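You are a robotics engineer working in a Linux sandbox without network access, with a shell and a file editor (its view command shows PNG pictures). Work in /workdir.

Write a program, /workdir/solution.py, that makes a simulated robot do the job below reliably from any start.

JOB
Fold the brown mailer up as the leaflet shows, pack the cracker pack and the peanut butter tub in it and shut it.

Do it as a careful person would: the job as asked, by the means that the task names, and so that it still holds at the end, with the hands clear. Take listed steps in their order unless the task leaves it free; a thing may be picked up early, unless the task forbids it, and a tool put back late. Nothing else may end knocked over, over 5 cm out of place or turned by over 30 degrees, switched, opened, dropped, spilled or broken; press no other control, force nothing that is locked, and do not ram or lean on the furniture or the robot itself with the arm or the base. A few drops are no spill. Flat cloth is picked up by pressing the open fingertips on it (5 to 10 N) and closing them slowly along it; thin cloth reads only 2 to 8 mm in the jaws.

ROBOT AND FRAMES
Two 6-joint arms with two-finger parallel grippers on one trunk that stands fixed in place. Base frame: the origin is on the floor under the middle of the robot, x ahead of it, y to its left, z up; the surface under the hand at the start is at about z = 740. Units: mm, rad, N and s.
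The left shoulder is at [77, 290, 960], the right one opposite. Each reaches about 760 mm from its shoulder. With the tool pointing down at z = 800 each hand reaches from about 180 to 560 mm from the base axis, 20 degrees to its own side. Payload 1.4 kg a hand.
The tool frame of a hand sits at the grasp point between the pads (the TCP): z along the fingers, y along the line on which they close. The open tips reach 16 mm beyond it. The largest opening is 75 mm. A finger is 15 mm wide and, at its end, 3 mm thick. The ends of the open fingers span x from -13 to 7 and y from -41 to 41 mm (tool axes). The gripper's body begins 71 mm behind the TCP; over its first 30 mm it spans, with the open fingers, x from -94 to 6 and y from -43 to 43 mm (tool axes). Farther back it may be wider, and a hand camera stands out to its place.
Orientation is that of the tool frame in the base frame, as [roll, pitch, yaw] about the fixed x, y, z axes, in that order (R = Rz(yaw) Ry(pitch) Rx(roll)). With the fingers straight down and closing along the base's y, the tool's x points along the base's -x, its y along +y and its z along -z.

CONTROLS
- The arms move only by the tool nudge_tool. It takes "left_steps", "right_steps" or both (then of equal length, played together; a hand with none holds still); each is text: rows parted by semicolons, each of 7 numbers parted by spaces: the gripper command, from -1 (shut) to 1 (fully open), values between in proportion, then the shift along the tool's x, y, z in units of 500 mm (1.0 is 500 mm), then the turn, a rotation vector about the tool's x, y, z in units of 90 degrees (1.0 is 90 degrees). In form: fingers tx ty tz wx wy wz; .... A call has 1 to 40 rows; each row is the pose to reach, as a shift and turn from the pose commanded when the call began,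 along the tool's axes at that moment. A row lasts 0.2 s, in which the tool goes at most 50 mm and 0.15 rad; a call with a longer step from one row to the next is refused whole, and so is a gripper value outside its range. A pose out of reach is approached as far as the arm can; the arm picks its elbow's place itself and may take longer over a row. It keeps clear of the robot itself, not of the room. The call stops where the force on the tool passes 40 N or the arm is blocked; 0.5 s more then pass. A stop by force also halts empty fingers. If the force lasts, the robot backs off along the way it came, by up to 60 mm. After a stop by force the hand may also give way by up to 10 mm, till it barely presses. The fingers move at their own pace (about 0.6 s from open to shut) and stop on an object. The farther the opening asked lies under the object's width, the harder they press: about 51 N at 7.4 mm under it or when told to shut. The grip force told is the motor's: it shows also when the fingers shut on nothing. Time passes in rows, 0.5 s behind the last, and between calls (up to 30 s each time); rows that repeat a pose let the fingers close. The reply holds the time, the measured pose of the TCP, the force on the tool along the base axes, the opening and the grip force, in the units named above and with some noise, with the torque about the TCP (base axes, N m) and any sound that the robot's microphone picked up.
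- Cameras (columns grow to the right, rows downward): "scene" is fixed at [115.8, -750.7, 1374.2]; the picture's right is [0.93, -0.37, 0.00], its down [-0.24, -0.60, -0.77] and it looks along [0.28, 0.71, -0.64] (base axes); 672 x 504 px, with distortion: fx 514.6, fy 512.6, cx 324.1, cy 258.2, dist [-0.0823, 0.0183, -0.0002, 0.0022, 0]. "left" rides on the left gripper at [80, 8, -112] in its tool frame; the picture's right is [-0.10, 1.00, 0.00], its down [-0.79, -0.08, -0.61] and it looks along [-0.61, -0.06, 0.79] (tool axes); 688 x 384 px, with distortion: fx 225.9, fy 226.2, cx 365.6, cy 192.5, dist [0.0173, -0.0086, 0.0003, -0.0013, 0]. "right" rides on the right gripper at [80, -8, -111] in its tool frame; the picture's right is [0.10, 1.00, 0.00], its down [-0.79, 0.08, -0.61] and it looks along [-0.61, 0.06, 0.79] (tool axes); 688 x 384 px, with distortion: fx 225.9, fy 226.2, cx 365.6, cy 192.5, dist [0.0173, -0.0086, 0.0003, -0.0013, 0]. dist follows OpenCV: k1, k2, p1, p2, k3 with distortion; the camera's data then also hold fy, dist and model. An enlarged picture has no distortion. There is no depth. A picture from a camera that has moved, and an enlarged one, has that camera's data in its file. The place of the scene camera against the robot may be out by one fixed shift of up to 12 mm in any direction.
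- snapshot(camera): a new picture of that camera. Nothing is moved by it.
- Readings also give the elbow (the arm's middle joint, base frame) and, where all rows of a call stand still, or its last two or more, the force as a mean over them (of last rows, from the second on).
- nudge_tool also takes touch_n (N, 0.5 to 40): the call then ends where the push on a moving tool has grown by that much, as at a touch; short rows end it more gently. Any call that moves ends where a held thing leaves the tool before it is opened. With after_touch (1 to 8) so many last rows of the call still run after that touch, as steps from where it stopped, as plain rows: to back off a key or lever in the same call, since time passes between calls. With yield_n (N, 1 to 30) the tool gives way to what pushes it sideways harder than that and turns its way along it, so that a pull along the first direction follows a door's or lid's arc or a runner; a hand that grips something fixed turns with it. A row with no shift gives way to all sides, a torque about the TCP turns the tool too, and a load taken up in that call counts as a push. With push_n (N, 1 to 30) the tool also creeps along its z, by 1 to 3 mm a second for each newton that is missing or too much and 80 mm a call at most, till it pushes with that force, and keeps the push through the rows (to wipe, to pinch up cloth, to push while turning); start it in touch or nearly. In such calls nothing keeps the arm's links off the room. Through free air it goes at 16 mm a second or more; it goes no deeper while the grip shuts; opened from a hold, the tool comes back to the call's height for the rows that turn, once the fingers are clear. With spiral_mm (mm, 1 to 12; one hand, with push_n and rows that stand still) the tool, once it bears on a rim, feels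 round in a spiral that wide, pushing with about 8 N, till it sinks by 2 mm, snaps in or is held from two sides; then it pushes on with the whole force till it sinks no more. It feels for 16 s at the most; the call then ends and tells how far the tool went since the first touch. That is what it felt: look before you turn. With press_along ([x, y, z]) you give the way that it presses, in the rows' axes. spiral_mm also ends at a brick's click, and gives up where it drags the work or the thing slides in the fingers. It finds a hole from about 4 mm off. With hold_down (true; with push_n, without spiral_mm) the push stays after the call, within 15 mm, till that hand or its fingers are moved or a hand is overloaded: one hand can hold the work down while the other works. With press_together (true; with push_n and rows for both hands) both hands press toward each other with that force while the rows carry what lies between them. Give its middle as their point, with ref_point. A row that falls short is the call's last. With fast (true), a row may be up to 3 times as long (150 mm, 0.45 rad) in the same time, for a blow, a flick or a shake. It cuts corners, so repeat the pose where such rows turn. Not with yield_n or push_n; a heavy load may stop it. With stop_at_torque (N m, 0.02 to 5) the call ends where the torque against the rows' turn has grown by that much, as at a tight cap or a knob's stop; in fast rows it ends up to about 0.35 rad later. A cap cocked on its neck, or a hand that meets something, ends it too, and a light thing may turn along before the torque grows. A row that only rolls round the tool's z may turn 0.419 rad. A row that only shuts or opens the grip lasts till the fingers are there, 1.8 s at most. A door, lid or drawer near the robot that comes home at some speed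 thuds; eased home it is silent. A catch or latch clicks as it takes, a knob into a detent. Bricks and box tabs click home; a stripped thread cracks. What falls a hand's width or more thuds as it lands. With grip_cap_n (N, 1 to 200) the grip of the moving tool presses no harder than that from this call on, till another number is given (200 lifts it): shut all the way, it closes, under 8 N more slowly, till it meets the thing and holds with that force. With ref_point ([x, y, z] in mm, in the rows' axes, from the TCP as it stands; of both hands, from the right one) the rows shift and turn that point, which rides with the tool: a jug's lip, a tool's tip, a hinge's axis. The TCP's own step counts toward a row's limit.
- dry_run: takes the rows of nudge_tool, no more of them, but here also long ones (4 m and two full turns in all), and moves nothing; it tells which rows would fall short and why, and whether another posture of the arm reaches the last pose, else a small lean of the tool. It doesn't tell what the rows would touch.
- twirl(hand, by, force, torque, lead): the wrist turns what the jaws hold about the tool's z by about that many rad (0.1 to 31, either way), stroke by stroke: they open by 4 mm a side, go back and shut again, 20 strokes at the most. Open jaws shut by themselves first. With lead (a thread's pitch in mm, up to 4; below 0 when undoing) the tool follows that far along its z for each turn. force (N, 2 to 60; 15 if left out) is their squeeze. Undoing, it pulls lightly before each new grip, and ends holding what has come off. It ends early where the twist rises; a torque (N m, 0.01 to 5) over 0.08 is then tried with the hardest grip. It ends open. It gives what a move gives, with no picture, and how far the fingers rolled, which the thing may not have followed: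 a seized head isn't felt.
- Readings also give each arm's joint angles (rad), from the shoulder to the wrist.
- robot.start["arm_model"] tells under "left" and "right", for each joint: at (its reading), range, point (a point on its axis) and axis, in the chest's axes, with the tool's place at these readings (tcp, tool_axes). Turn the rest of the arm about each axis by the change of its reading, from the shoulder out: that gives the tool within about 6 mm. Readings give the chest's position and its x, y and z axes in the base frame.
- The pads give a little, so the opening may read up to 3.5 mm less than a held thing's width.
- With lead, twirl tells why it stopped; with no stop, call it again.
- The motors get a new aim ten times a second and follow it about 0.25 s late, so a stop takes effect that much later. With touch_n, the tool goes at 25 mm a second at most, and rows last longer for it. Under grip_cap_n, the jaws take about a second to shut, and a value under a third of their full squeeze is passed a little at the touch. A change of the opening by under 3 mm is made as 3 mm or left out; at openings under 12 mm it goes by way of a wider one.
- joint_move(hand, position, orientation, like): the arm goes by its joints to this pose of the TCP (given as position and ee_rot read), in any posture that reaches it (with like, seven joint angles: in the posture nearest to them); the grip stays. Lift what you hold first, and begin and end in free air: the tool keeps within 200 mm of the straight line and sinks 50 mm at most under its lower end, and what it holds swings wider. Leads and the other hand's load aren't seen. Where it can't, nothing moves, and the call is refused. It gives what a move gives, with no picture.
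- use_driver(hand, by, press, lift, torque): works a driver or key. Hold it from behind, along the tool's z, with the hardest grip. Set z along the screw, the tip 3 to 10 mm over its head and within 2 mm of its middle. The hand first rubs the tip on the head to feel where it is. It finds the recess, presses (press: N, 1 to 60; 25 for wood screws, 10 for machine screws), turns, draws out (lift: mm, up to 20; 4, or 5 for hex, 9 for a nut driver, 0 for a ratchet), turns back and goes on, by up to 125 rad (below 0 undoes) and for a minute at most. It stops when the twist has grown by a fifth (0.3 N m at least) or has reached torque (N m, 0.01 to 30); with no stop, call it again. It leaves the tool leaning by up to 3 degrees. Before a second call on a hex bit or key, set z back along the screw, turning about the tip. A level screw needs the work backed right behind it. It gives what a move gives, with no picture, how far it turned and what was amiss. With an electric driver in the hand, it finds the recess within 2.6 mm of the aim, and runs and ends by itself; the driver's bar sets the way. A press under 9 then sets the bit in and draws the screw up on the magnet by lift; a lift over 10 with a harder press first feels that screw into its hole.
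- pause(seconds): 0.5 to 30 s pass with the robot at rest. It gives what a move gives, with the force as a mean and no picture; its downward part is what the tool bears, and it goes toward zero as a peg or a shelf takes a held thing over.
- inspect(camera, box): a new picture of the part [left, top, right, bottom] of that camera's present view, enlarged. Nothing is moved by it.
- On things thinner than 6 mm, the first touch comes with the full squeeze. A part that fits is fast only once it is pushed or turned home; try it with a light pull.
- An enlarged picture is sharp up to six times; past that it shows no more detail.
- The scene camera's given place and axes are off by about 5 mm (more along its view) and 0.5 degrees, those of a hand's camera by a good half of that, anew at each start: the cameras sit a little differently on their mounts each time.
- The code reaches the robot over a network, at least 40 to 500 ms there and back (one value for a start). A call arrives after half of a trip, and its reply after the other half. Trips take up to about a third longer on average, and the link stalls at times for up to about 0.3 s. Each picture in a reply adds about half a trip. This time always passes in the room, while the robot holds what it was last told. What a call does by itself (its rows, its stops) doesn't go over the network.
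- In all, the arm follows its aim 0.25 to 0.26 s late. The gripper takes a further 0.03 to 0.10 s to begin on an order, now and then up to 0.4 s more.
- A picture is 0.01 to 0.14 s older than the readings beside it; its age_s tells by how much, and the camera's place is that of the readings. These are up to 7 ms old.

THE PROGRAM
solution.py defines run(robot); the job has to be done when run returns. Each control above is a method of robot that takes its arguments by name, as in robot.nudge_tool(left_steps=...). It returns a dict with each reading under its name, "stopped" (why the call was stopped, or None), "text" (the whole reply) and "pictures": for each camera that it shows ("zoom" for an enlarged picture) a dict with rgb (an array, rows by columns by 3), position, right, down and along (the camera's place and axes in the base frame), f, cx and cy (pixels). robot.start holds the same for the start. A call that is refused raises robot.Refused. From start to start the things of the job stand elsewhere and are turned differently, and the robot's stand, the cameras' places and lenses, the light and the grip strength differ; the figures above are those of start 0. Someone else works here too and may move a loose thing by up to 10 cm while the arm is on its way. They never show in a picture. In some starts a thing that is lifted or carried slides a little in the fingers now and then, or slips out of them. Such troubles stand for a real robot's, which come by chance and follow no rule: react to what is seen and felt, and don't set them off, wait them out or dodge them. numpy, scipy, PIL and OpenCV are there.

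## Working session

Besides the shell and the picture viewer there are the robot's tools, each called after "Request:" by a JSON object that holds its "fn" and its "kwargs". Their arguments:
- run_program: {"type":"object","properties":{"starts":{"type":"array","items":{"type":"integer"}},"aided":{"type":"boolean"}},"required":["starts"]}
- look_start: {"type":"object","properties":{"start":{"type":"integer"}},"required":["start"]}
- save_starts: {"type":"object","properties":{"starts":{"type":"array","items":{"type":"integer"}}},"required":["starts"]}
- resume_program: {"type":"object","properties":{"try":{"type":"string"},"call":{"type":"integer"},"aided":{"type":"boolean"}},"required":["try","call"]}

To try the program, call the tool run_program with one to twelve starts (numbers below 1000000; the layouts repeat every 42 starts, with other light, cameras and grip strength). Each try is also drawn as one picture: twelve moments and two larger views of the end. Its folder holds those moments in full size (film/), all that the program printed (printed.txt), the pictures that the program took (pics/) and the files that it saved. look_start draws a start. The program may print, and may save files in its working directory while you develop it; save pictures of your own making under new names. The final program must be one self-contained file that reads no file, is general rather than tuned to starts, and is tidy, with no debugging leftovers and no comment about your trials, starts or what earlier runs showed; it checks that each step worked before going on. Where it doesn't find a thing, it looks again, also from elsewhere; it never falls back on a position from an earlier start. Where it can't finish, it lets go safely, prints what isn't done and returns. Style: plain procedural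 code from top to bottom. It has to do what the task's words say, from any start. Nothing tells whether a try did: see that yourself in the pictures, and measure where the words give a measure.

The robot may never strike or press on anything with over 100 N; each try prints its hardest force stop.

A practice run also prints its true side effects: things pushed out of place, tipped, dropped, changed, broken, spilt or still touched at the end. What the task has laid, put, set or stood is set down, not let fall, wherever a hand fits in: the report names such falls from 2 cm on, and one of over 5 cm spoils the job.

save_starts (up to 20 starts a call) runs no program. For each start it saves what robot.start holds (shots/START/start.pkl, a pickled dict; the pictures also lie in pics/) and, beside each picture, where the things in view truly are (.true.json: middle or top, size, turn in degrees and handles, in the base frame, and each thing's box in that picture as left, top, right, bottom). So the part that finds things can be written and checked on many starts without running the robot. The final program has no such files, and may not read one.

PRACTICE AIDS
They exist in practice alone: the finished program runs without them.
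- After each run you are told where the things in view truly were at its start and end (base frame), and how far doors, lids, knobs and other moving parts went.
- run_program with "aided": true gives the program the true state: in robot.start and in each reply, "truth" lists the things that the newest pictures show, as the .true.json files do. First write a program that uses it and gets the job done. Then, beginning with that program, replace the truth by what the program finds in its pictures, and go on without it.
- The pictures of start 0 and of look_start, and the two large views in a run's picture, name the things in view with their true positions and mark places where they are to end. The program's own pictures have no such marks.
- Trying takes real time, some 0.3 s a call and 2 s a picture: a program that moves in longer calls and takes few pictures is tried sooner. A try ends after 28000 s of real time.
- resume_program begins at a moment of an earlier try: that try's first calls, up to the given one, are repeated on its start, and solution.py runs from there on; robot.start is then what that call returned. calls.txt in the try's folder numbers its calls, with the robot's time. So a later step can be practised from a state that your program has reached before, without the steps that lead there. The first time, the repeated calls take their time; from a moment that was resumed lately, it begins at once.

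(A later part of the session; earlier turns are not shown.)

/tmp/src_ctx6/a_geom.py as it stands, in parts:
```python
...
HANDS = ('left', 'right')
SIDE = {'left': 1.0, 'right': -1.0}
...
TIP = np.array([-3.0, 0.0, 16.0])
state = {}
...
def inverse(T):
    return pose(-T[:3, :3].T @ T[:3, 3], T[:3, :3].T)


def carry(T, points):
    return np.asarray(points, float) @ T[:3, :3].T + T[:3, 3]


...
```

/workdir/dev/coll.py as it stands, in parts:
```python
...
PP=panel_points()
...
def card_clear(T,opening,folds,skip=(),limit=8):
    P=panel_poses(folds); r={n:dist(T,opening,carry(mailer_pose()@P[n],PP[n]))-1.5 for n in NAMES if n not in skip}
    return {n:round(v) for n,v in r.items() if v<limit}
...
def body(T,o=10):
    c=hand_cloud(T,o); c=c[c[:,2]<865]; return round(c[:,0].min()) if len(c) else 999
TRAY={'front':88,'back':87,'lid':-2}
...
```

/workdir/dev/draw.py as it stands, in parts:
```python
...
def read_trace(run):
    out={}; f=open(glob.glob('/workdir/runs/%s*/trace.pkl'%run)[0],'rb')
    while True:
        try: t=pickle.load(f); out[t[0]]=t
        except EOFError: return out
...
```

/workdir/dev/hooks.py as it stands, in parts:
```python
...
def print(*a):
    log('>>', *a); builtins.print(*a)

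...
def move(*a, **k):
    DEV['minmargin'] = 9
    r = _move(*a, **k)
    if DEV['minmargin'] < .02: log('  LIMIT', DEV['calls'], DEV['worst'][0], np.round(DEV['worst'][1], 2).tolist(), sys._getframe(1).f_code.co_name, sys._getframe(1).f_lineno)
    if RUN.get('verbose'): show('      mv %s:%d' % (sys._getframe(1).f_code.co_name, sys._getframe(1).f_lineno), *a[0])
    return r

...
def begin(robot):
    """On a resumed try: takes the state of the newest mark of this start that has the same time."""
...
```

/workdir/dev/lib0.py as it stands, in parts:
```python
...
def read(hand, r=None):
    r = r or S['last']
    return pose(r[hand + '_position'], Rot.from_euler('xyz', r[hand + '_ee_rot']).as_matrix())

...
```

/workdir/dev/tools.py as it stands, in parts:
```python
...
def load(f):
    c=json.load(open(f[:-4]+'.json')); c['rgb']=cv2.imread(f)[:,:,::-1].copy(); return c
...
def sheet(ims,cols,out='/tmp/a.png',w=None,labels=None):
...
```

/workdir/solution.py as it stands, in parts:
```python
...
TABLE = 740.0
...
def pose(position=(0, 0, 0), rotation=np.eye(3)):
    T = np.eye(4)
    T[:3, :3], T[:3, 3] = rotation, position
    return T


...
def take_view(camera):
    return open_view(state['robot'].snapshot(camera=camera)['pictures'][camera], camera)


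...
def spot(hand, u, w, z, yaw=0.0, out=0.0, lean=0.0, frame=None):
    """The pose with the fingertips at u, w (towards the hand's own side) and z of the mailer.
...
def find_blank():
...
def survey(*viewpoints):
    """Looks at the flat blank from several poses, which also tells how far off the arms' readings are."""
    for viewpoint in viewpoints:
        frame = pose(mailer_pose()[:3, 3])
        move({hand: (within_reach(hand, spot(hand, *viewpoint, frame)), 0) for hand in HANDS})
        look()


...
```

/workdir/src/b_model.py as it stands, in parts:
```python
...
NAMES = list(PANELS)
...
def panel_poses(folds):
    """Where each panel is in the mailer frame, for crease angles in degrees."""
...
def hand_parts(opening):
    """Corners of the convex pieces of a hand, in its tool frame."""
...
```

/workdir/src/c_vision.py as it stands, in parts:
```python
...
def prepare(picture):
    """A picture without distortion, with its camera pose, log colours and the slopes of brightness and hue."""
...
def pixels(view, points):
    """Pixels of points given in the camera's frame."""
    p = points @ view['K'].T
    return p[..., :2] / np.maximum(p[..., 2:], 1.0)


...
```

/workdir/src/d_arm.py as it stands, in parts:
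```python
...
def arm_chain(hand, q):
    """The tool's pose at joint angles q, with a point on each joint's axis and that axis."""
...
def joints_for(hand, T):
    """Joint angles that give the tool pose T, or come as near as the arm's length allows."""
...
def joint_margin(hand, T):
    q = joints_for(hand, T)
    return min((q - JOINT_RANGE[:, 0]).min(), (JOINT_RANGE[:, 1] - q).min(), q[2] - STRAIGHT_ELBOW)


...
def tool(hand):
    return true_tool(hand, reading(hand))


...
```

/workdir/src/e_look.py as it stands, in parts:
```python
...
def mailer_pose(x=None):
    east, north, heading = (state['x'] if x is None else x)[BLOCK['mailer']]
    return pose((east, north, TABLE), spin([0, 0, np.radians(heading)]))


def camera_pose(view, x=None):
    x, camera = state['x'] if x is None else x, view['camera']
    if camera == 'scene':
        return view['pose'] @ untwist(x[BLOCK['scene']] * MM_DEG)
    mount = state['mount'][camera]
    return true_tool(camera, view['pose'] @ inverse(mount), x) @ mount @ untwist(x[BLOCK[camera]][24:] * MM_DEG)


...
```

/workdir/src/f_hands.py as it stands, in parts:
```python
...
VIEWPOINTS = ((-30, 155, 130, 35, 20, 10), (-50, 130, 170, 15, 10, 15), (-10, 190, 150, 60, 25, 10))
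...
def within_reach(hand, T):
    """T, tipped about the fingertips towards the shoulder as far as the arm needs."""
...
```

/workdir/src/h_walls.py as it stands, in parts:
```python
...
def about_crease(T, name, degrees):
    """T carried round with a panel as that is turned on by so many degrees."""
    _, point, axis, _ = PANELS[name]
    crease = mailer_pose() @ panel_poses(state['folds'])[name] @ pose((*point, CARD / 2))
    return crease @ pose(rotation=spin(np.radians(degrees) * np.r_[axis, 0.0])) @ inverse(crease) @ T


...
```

```bash
cd /workdir; cat > /tmp/t2.py <<'E'
import sys; sys.path.insert(0,'/workdir/dev')
from draw import *
tr=read_trace('069_start6')
for c in range(242,251):
    t=tr[c]; m=t[1]['brown mailer']; print(c,m['centre'],m['yaw'],t[1]['cracker pack']['centre'],t[1]['cracker pack']['yaw'],t[1]['back']['now'],t[1]['lid']['now'],np.round(carry(t[3]['right'],TIP)),t[4]['right'],np.round(t[5],1))
E
python3 /tmp/t2.py; python3 dev/draw.py 069_start6 243,246,247 rf 0.8
```

```text
242 [379.0, 22.0, 741.0] -93.0 [423.0, -391.0, 762.0] 92.0 88.8 -0.2 [ 417. -401.  755.] 55.3 [383.6  14.   -4.1]
243 [387.0, 24.0, 742.0] -88.0 [378.0, -2.0, 845.0] 87.0 89.0 -1.6 [381. -11. 836.] 55.3 [383.6  14.   -4.1]
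244 [387.0, 24.0, 742.0] -88.0 [378.0, -2.0, 845.0] 87.0 89.0 -1.6 [381. -11. 836.] 55.3 [383.6  14.   -4.1]
245 [387.0, 24.0, 742.0] -88.0 [378.0, -2.0, 845.0] 87.0 89.0 -1.6 [381. -11. 836.] 55.3 [396.2  17.4   0.5]
246 [387.0, 24.0, 746.0] -88.0 [392.0, -3.0, 789.0] 92.0 89.0 -2.0 [395. -13. 780.] 55.3 [396.2  17.4   0.5]
247 [391.0, 28.0, 746.0] -89.0 [395.0, 0.0, 759.0] 92.0 89.0 -2.0 [396.  -9. 750.] 55.3 [396.2  17.4   0.5]
248 [392.0, 28.0, 746.0] -89.0 [396.0, 0.0, 756.0] 92.0 89.0 -2.0 [397.  -8. 750.] 67.3 [396.2  17.4   0.5]
249 [401.0, 34.0, 741.0] -94.0 [397.0, 3.0, 752.0] 86.0 89.0 -1.5 [395. -11. 843.] 67.3 [396.2  17.4   0.5]
250 [401.0, 34.0, 741.0] -94.0 [397.0, 3.0, 752.0] 86.0 89.0 -1.5 [395. -11. 843.] 67.3 [396.2  17.4   0.5]
```

View /tmp/a.png

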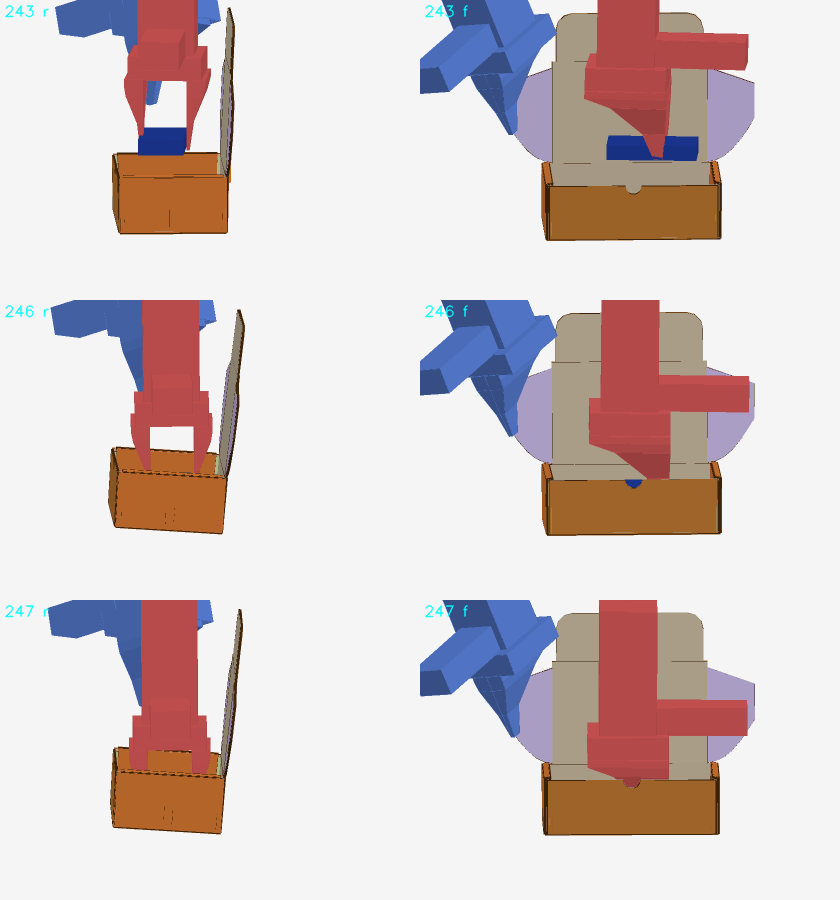

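```bash
cd /workdir; ls runs/069_start6/film runs/069_start6/film/* | head -30; ls runs/069_start6/pics | tail -5; cat dev/tools.py
```

```text
runs/069_start6/film/00_0s.png
runs/069_start6/film/01_30s.png
runs/069_start6/film/02_70s.png
runs/069_start6/film/03_93s.png
runs/069_start6/film/04_117s.png
runs/069_start6/film/05_154s.png
runs/069_start6/film/06_226s.png
runs/069_start6/film/07_295s.png
runs/069_start6/film/08_370s.png
runs/069_start6/film/09_460s.png
runs/069_start6/film/10_636s.png
runs/069_start6/film/11_709s.png

runs/069_start6/film:
00_0s.png
01_30s.png
02_70s.png
03_93s.png
04_117s.png
05_154s.png
06_226s.png
07_295s.png
08_370s.png
09_460s.png
10_636s.png
11_709s.png
381_left.png
386_left.json
386_left.png
389_left.json
389_left.png
import sys,json,pickle,glob,os
import numpy as np,cv2
np.set_printoptions(precision=1,suppress=True,linewidth=220)
def load(f):
    c=json.load(open(f[:-4]+'.json')); c['rgb']=cv2.imread(f)[:,:,::-1].copy(); return c
def lib(upto='z'):
    g={}
    exec(compile(''.join(open(f).read() for f in sorted(glob.glob('/workdir/src/*.py')) if os.path.basename(f)[0]<=upto),'lib','exec'),g)
    return g
def overlay(g,view,T,folds,scale=1,color=None):
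    im=cv2.resize(view['rgb'],None,fx=scale,fy=scale,interpolation=cv2.INTER_CUBIC)
    hid=cv2.resize(view['hidden'],None,fx=scale,fy=scale,interpolation=cv2.INTER_NEAREST)>.5; im[hid]=im[hid]*.7+np.array([0,0,60])
    e=g['edges_in_view'](view,T,folds)
    if len(e[0]):
        w=g['place_edges'](view,e,T,folds)[2]
        s=g['edge_support'](view,T,folds)[0]
        for p,q in zip((w+.5)*scale-.5,s): cv2.circle(im,(int(p[0]*16),int(p[1]*16)),14,color or ((0,255,0) if q>.4 else (255,0,255)),-1,cv2.LINE_AA,4)
    return im
def sheet(ims,cols,out='/tmp/a.png',w=None,labels=None):
    if w: ims=[cv2.resize(i,(w,int(i.shape[0]*w/i.shape[1])),interpolation=cv2.INTER_AREA) for i in ims]
    H=max(i.shape[0] for i in ims);W=max(i.shape[1] for i in ims)
    M=np.zeros((H*((len(ims)+cols-1)//cols),W*cols,3),np.uint8)
    for k,i in enumerate(ims):
        i=np.ascontiguousarray(i)
        if labels: cv2.putText(i,str(labels[k]),(4,16),0,.5,(0,255,255),1,cv2.LINE_AA)
        M[H*(k//cols):H*(k//cols)+i.shape[0],W*(k%cols):W*(k%cols)+i.shape[1]]=i
    cv2.imwrite(out,M[:,:,::-1])
def truebox(g,things):
    t={x['name']:x for x in things}
    m=t['brown mailer']; c=np.array(m['centre'][:2]); yaw=m['yaw']+90
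    return g['pose']([c[0],c[1],740],g['turn']('z',yaw))
```

View /workdir/runs/069_start6/film.png

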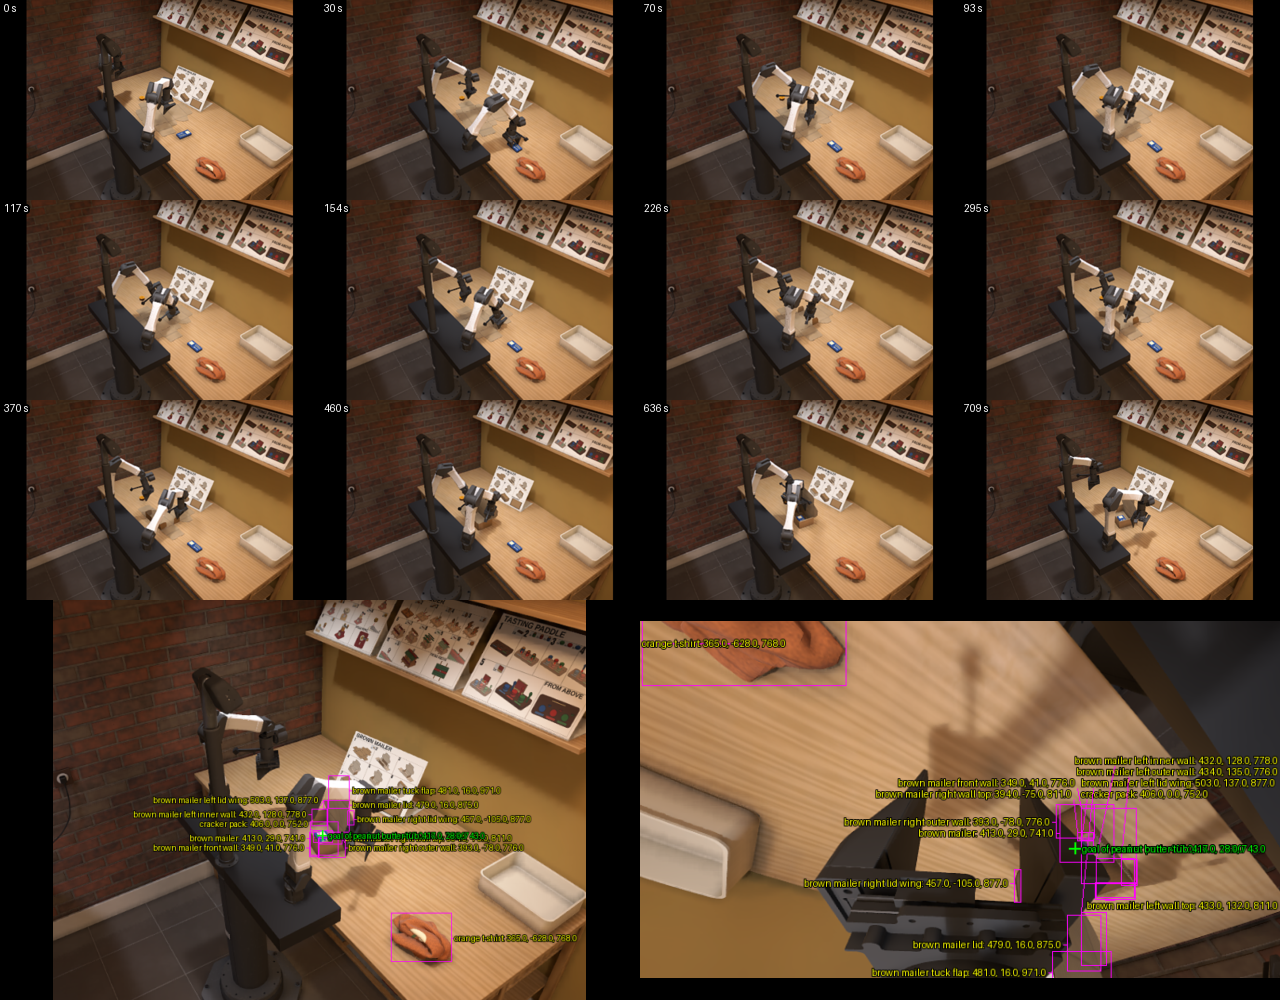

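```bash
cd /workdir; cat > dev/x_shape.py <<'E'
def run(robot):
    begin(robot)
    find_blank(); survey((20, 130, 110, 80, 15, 0))
    F = pose((380, 0, TABLE))
    move({'left': (spot('left', -20, 210, 190, 90, 45, 0, F), 75), 'right': (spot('right', 0, 26, 40, 90, 0, 0, F), 56)})
    take_view('left'); take_view('scene')
    move({'left': (spot('left', -20, 230, 200, 90, 45, 0, F), 75), 'right': (spot('right', 0, 26, 40, 0, 0, 0, F), 56)})
    take_view('left'); take_view('scene')
E
cat src/*.py dev/hooks.py dev/x_shape.py > solution.py
```

```text
(no output)
```

Request:
{"fn": "run_program", "kwargs": {"starts": [6], "aided": true}}

```text
start 6: the program ran to its end; ended at 20 s after 12 calls; force stops 0; side effects: none; picture: runs/070_start6/film.png
truly, at the start (base frame, mm): brown mailer middle [390.0, 78.0, 741.0], turned -99.0 degrees; cracker pack middle [444.0, -242.0, 749.0], turned -5.0 degrees; brown mailer inside top [394.0, 77.0, 743.0], turned -99.0 degrees; peanut butter tub middle [437.0, 383.0, 752.0], turned -126.0 degrees; brown mailer right wall top middle [363.0, -101.0, 741.0], turned to 0.0 degrees (shut 90.0, open 0.0); brown mailer right inner wall middle [358.0, -138.0, 741.0], turned to 0.0 degrees (shut 90.0, open 0.0); brown mailer right outer wall middle [369.0, -63.0, 741.0], turned to 0.0 degrees (shut 90.0, open 0.0); brown mailer right front ear middle [272.0, -41.0, 741.0], turned to -0.0 degrees (shut 90.0, open 0.0); brown mailer right back ear middle [469.0, -70.0, 741.0], turned to 0.0 degrees (shut 90.0, open 0.0); brown mailer front wall middle [291.0, 93.0, 741.0], turned to 0.0 degrees (shut 90.0, open 0.0); brown mailer back wall middle [490.0, 63.0, 741.0], turned to -0.0 degrees (shut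 90.0, open 0.0); brown mailer right lid wing middle [571.0, -74.0, 741.0], turned to 0.0 degrees (shut 90.0, open 0.0); brown mailer lid middle [589.0, 48.0, 741.0], turned to 0.0 degrees (shut 90.0, open 0.0); brown mailer left front ear middle [312.0, 226.0, 741.0], turned to -0.0 degrees (shut 90.0, open 0.0); brown mailer left outer wall middle [412.0, 219.0, 741.0], turned to 0.0 degrees (shut 90.0, open 0.0); brown mailer left inner wall middle [423.0, 294.0, 741.0], turned to 0.0 degrees (shut 90.0, open 0.0)
truly, at the end (base frame, mm): brown mailer middle [390.0, 78.0, 741.0], turned -99.0 degrees; cracker pack middle [444.0, -242.0, 749.0], turned -5.0 degrees; brown mailer inside top [394.0, 77.0, 743.0], turned -99.0 degrees; peanut butter tub middle [437.0, 383.0, 752.0], turned -126.0 degrees; brown mailer right outer wall middle [369.0, -63.0, 741.0], turned to 0.0 degrees (shut 90.0, open 0.0); brown mailer right wall top middle [363.0, -101.0, 741.0], turned to 0.0 degrees (shut 90.0, open 0.0); brown mailer right front ear middle [272.0, -41.0, 741.0], turned to -0.0 degrees (shut 90.0, open 0.0); brown mailer right back ear middle [469.0, -70.0, 741.0], turned to 0.0 degrees (shut 90.0, open 0.0); brown mailer right inner wall middle [358.0, -138.0, 741.0], turned to 0.0 degrees (shut 90.0, open 0.0); brown mailer front wall middle [291.0, 93.0, 741.0], turned to 0.0 degrees (shut 90.0, open 0.0); brown mailer back wall middle [490.0, 63.0, 741.0], turned to -0.0 degrees (shut 90.0, open 0.0); brown mailer right lid wing middle [571.0, -74.0, 741.0], turned to 0.0 degrees (shut 90.0, open 0.0); brown mailer left front ear middle [312.0, 226.0, 741.0], turned to -0.0 degrees (shut 90.0, open 0.0); brown mailer left outer wall middle [412.0, 219.0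, 741.0], turned to 0.0 degrees (shut 90.0, open 0.0); brown mailer left wall top middle [417.0, 257.0, 741.0], turned to 0.0 degrees (shut 90.0, open 0.0); brown mailer left inner wall middle [423.0, 294.0, 741.0], turned to 0.0 degrees (shut 90.0, open 0.0)
truly, parts that move: brown mailer right wall top turns from 90 (shut) to 0 (open) degrees: 0 at the start, 0 to 0 on the way, 0 at the end; brown mailer right inner wall turns from 90 (shut) to 0 (open) degrees: 0 at the start, 0 to 0 on the way, 0 at the end; brown mailer right outer wall turns from 90 (shut) to 0 (open) degrees: 0 at the start, 0 to 0 on the way, 0 at the end; brown mailer right front ear turns from 90 (shut) to 0 (open) degrees: -0 at the start, -0 to -0 on the way, -0 at the end; brown mailer right back ear turns from 90 (shut) to 0 (open) degrees: 0 at the start, 0 to 0 on the way, 0 at the end; brown mailer front wall turns from 90 (shut) to 0 (open) degrees: 0 at the start, 0 to 0 on the way, 0 at the end; brown mailer back wall turns from 90 (shut) to 0 (open) degrees: -0 at the start, -0 to -0 on the way, -0 at the end; brown mailer right lid wing turns from 90 (shut) to 0 (open) degrees: 0 at the start, 0 to 0 on the way, 0 at the end
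```

```bash
cd /workdir; cat > /tmp/t3.py <<'E'
import sys; sys.path.insert(0,'/workdir/dev')
from draw import *
ims=[]
for f in sorted(glob.glob('runs/070_start6/view_*.pkl'))[-4:]:
    keep,cam,truth,fresh,pic=pickle.load(open(f,'rb')); state.update(keep); v=dict(prepare(pic),camera=cam)
    im=(255*(v['rgb']/255.)**.5).astype(np.uint8); im=cv2.resize(im,None,fx=2,fy=2,interpolation=cv2.INTER_CUBIC); back=inverse(camera_pose(v)); T=tool('right')
    for p in hand_parts(56):
        w=pixels(v,carry(back@T,p))*2; cv2.polylines(im,[cv2.convexHull(np.int32(w))],True,(0,255,0),1)
    P=arm_chain('right',joints_for('right',T))[1]
    for p in P[2:]: cv2.circle(im,tuple(np.int32(pixels(v,carry(back,p))*2)),4,(255,0,0),-1)
    c=np.int32(pixels(v,carry(back@T,(-20,0,-110)))*2); x0=int(np.clip(c[0]-300,0,im.shape[1]-600)); y0=int(np.clip(c[1]-300,0,im.shape[0]-560))
    ims.append(im[y0:y0+560,x0:x0+600])
sheet(ims,2)
E
python3 /tmp/t3.py
```

```text
(no output)
```

View /tmp/a.png

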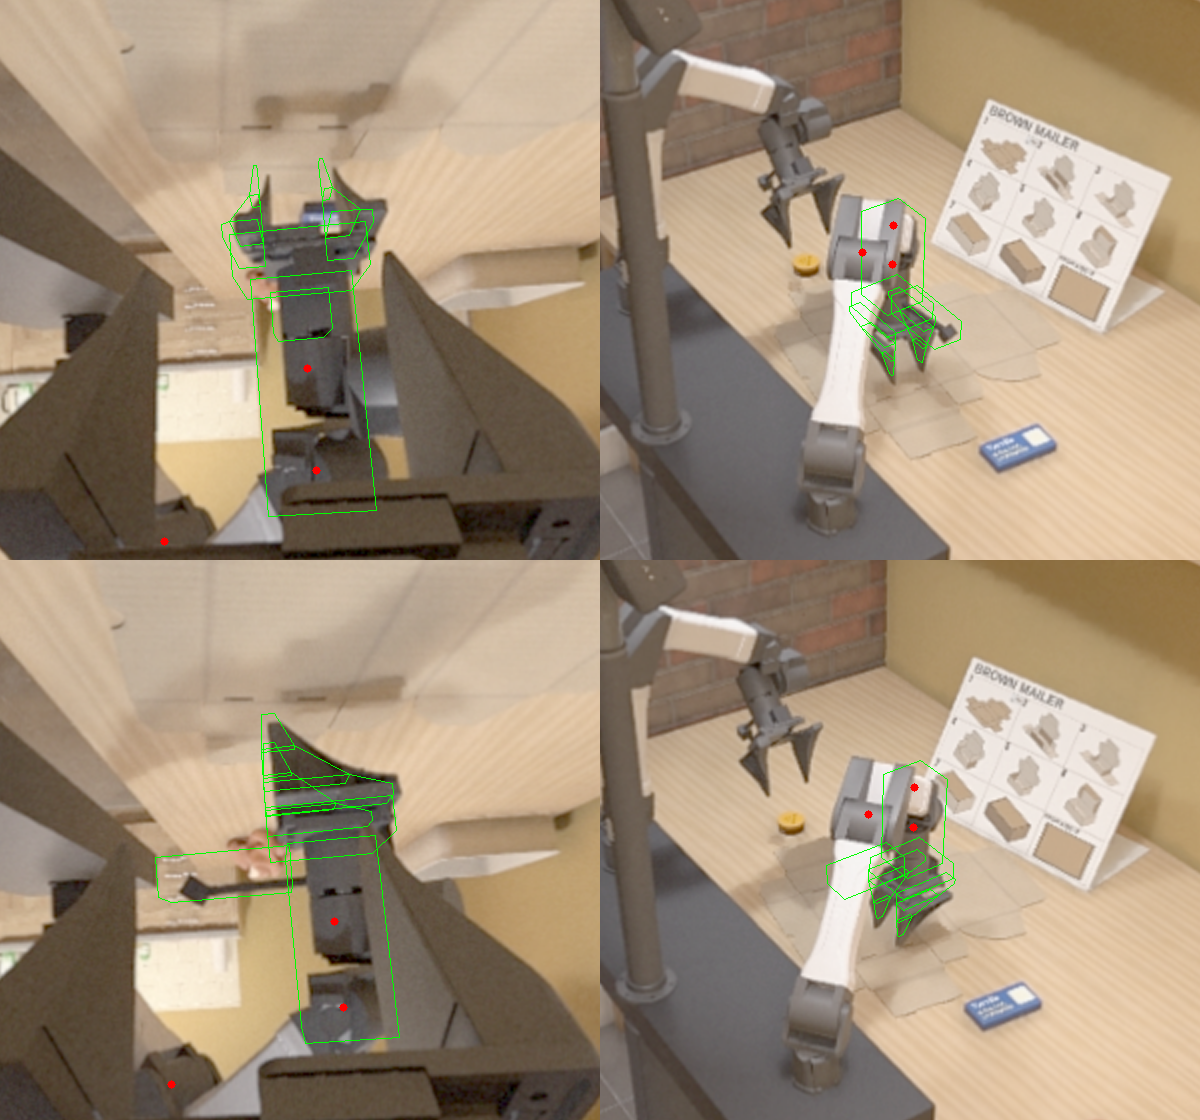

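```bash
cd /workdir
cat >> dev/coll.py <<'E'
def wrist_parts(hand,T):
    _,p,ax=arm_chain(hand,joints_for(hand,T)); out=p[4]-(60,300*SIDE[hand],p[4][2]); a=ax[4]*SIDE[hand]
    def cyl(A,B,r):
        d=(B-A)/np.linalg.norm(B-A); e=np.cross(d,(.3,.5,.8)); e/=np.linalg.norm(e); f=np.cross(d,e)
        ring=np.array([r*(np.cos(t)*e+np.sin(t)*f) for t in np.arange(10)*np.pi/5]); return np.vstack([A+ring,B+ring])
    return {'motor':cyl(p[4],p[4]+88*a,32),'j4':cyl(p[3]-40*ax[3],p[3]+40*ax[3],34),'link':cyl(p[3]+50*a,p[4]+50*a,30),'fore':cyl(p[2],p[3],35)}
def arm_clear(hand,T,folds,limit=25):
    P=panel_poses(folds); r={}
    for k,part in wrist_parts(hand,T).items():
        h=ConvexHull(part,qhull_options='QJ').equations
        for n in NAMES:
            d=(carry(mailer_pose()@P[n],PP[n])@h[:,:3].T+h[:,3]).max(1).min()-1.5
            if d<limit: r[k+':'+n]=round(d)
        if part[:,2].min()-740<limit: r[k+':table']=round(part[:,2].min()-740)
    return r
def check(tag,hand,T,opening,folds,skip=(),limit=12):
    print(tag,'jm %.2f'%joint_margin(hand,T),'body',body(T,opening),card_clear(T,opening,folds,skip,limit),arm_clear(hand,T,folds))
E
cat > /tmp/t1.py <<'E'
exec(open('/workdir/dev/coll.py').read())
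T=spot('right',0,26,40,90); print(wrist_parts('right',T)['motor'].max(0)-carry(T,TIP))
for x,B in ((350,0),(365,42),(410,0)):
  state['x'][66:]=(x,0,0); state['folds']={'left back ear':92,'right back ear':92,'back':B}
  for out,w in ((28,50),(28,20),(28,80)):
    A=spot('right',-101,w,4.3,90,out,2.2)
    for a in (40,50):
        check('prise x%d B%d out%d w%d a%d'%(x,B,out,w,a),'right',about_crease(A,'front',a),70,{**state['folds'],'front':a},('front','floor'))
state['x'][66:]=(372,0,0); state['folds']={**TRAY,'back':89,'lid':0}
for h,w in (('right',26),('left',57)):
  for u,lean in ((0,0),(1,8),(3,8),(0,7),(3,10)):
    for z in (12,50,85): check('%s u%d lean%d z%d'%(h,u,lean,z),h,spot(h,u,w,z,90,0,lean),64,state['folds'],('floor',))
  for ww in (w,100,150,190): check('transit',h,spot(h,-30,ww,95,90),56,state['folds'])
  for v in VIEWPOINTS: check('view',h,within_reach(h,spot(h,*v)),0,state['folds'],(),30)
E
python3 /tmp/t1.py
```

```text
[ 84.2 125.8 214. ]
prise x350 B0 out28 w50 a40 jm 0.68 body 227 {} {}
prise x350 B0 out28 w50 a50 jm 0.40 body 236 {} {}
prise x350 B0 out28 w20 a40 jm 0.70 body 227 {} {}
prise x350 B0 out28 w20 a50 jm 0.42 body 236 {} {}
prise x350 B0 out28 w80 a40 jm 0.65 body 227 {'right outer': 10} {}
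prise x350 B0 out28 w80 a50 jm 0.38 body 236 {'right outer': 9} {'motor:right back ear': 10}
prise x365 B42 out28 w50 a40 jm 0.62 body 242 {} {}
prise x365 B42 out28 w50 a50 jm 0.34 body 251 {} {'motor:lid': 22, 'motor:right back ear': 24, 'motor:right wing': 23}
prise x365 B42 out28 w20 a40 jm 0.64 body 242 {} {}
prise x365 B42 out28 w20 a50 jm 0.35 body 251 {} {'motor:lid': 23}
prise x365 B42 out28 w80 a40 jm 0.59 body 242 {'right outer': 10} {}
prise x365 B42 out28 w80 a50 jm 0.32 body 251 {'right back ear': 7, 'right outer': 9} {'motor:right back ear': 9, 'motor:right wing': 23}
prise x410 B0 out28 w50 a40 jm 0.44 body 287 {} {}
prise x410 B0 out28 w50 a50 jm 0.13 body 296 {} {'motor:right back ear': 21}
prise x410 B0 out28 w20 a40 jm 0.45 body 287 {} {}
prise x410 B0 out28 w20 a50 jm 0.13 body 296 {} {}
prise x410 B0 out28 w80 a40 jm 0.42 body 287 {'right outer': 10} {}
prise x410 B0 out28 w80 a50 jm 0.12 body 296 {'right outer': 9} {'motor:right back ear': 9}
right u0 lean0 z12 jm 0.71 body 317 {'lid': 9} {'motor:lid': -11, 'motor:flap': -11, 'motor:left wing': 17, 'j4:flap': 13, 'link:lid': 3, 'link:flap': 4}
right u0 lean0 z50 jm 0.60 body 318 {'lid': 9} {'motor:lid': 2, 'motor:flap': -10, 'motor:left wing': 18, 'j4:flap': 25, 'link:flap': 4}
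right u0 lean0 z85 jm 0.49 body 333 {'lid': 10} {'motor:flap': -9, 'link:flap': 6}
right u1 lean8 z12 jm 0.88 body 306 {'front': 7} {'motor:lid': 8, 'motor:flap': 7}
right u1 lean8 z50 jm 0.77 body 307 {} {'motor:lid': 18, 'motor:flap': 8}
right u1 lean8 z85 jm 0.66 body 325 {} {'motor:flap': 9}
right u3 lean8 z12 jm 0.88 body 308 {'front': 8} {'motor:lid': 6, 'motor:flap': 6, 'link:lid': 25}
right u3 lean8 z50 jm 0.76 body 309 {} {'motor:lid': 17, 'motor:flap': 6, 'link:flap': 25}
right u3 lean8 z85 jm 0.65 body 327 {} {'motor:flap': 8}
right u0 lean7 z12 jm 0.86 body 307 {'front': 7} {'motor:lid': 6, 'motor:flap': 5, 'link:lid': 25}
right u0 lean7 z50 jm 0.75 body 307 {} {'motor:lid': 16, 'motor:flap': 6, 'link:flap': 25}
right u0 lean7 z85 jm 0.64 body 325 {} {'motor:flap': 8}
right u3 lean10 z12 jm 0.92 body 305 {'front': 5} {'motor:lid': 11, 'motor:flap': 11}
right u3 lean10 z50 jm 0.81 body 306 {} {'motor:lid': 20, 'motor:flap': 11}
right u3 lean10 z85 jm 0.69 body 326 {} {'motor:flap': 12}
transit jm 0.51 body 308 {} {'motor:flap': 14}
transit jm 0.63 body 308 {} {'motor:flap': 10}
transit jm 0.68 body 308 {} {'motor:flap': 10}
transit jm 0.70 body 308 {} {}
view jm 0.90 body 999 {} {}
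view jm 0.75 body 999 {} {}
view jm 0.82 body 999 {} {}
left u0 lean0 z12 jm 0.77 body 317 {'lid': 9} {'motor:lid': -12, 'motor:flap': -11, 'j4:flap': 14, 'link:lid': 1, 'link:flap': 1}
left u0 lean0 z50 jm 0.66 body 318 {'lid': 9} {'motor:lid': 1, 'motor:flap': -12, 'link:flap': 2}
left u0 lean0 z85 jm 0.55 body 333 {'lid': 10} {'motor:flap': -11, 'link:flap': 6}
left u1 lean8 z12 jm 0.95 body 306 {'front': 7} {'motor:lid': 6, 'motor:flap': 5, 'link:lid': 24}
left u1 lean8 z50 jm 0.83 body 307 {} {'motor:lid': 17, 'motor:flap': 6, 'link:flap': 25}
left u1 lean8 z85 jm 0.72 body 325 {} {'motor:flap': 8}
left u3 lean8 z12 jm 0.94 body 308 {'front': 8} {'motor:lid': 4, 'motor:flap': 4, 'link:lid': 22, 'link:flap': 24}
left u3 lean8 z50 jm 0.83 body 309 {} {'motor:lid': 15, 'motor:flap': 5, 'link:flap': 23}
left u3 lean8 z85 jm 0.71 body 327 {} {'motor:flap': 7, 'link:flap': 24}
left u0 lean7 z12 jm 0.93 body 307 {'front': 7} {'motor:lid': 4, 'motor:flap': 4, 'link:lid': 23, 'link:flap': 24}
left u0 lean7 z50 jm 0.81 body 307 {} {'motor:lid': 15, 'motor:flap': 4, 'link:flap': 23}
left u0 lean7 z85 jm 0.70 body 325 {} {'motor:flap': 7, 'link:flap': 24}
left u3 lean10 z12 jm 0.99 body 305 {'front': 5} {'motor:lid': 9, 'motor:flap': 9}
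left u3 lean10 z50 jm 0.87 body 306 {} {'motor:lid': 20, 'motor:flap': 9}
left u3 lean10 z85 jm 0.75 body 326 {} {'motor:flap': 11}
transit jm 0.57 body 308 {} {'motor:flap': 14}
transit jm 0.63 body 308 {} {'motor:flap': 11}
transit jm 0.68 body 308 {} {'motor:flap': 9}
transit jm 0.70 body 308 {} {}
view jm 0.90 body 999 {} {}
view jm 0.75 body 999 {} {}
view jm 0.82 body 999 {} {}
```

```bash
cd /workdir; cat > /tmp/t2.py <<'E'
import sys,re; sys.path.insert(0,'/workdir/dev')
from draw import *
for s in (0,6,8,18):
    tr=read_trace('069_start%d'%s); txt=open('runs/069_start%d/texts.txt'%s).read(); out=[]
    heads=re.findall(r'^#(\d+) (\w+) (\S+)',txt,re.M)
    for (c,k,w),(c2,k2,w2) in zip(heads,heads[1:]):
        c=int(c)
        if w.startswith('prise<') and w2.startswith('set_grip<prise') and c in tr or w.startswith('press_down<fold') and not w2.startswith('press_down'):
            t=tr[c]; zs={h:carry(t[3][h],TIP)[2]-740 for h in HANDS}; h=min(zs,key=zs.get)
            if zs[h]<12: out.append('c%d %s %s %.1f'%(c,w[:5],h[0],zs[h]))
    print(s,'; '.join(out))
E
python3 /tmp/t2.py; awk '/^#11[4-6] /{p=1} /^#117 /{p=0} p' runs/069_start8/texts.txt | grep -E '^#|position|wrist_force' | cut -c1-100
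```

```text
0 c46 prise l -1.0; c57 press r 5.9; c68 prise r 5.0; c78 press l 0.1
6 c50 prise l 0.1; c60 press r 3.3; c73 prise r 2.4; c83 press l 1.5; c95 prise r 1.3; c109 prise r 1.4; c122 press l 1.4
8 c57 prise l -5.4; c67 press r 0.2; c78 prise r -0.8; c88 press l -4.5; c99 prise r -1.4; c112 press l -4.4; c123 press l -4.7; c134 press l -6.0
18 c55 prise l -1.5; c65 press r 1.4; c77 prise r 0.2; c87 press l -0.7; c99 prise r 0.3; c114 prise r 0.3; c129 press l -2.9
#114 nudge_tool push_over<fold_front_wall
left_position: [458.5, 45.5, 758.2]
left_wrist_force: [0.1, -1.4, 21.8]
right_position: [411.0, -101.4, 759.5]
right_wrist_force: [0.5, -1.4, 3.8]
chest position: [-0.2, 0.0, 960.1]
#115 nudge_tool push_over<fold_front_wall
left_position: [458.5, 45.5, 758.1]
left_wrist_force: [0.7, 0.1, 21.3]
right_position: [374.7, -80.7, 806.6]
right_wrist_force: [4.3, 2.4, -1.4]
chest position: [-0.2, 0.1, 960.1]
#116 nudge_tool push_over<fold_front_wall
left_position: [458.5, 45.5, 758.2]
left_wrist_force: [-0.1, -1.4, 21.5]
right_position: [357.7, -78.8, 851.3]
right_wrist_force: [2.5, 0.9, -2.4]
chest position: [-0.2, 0.1, 960.1]
```

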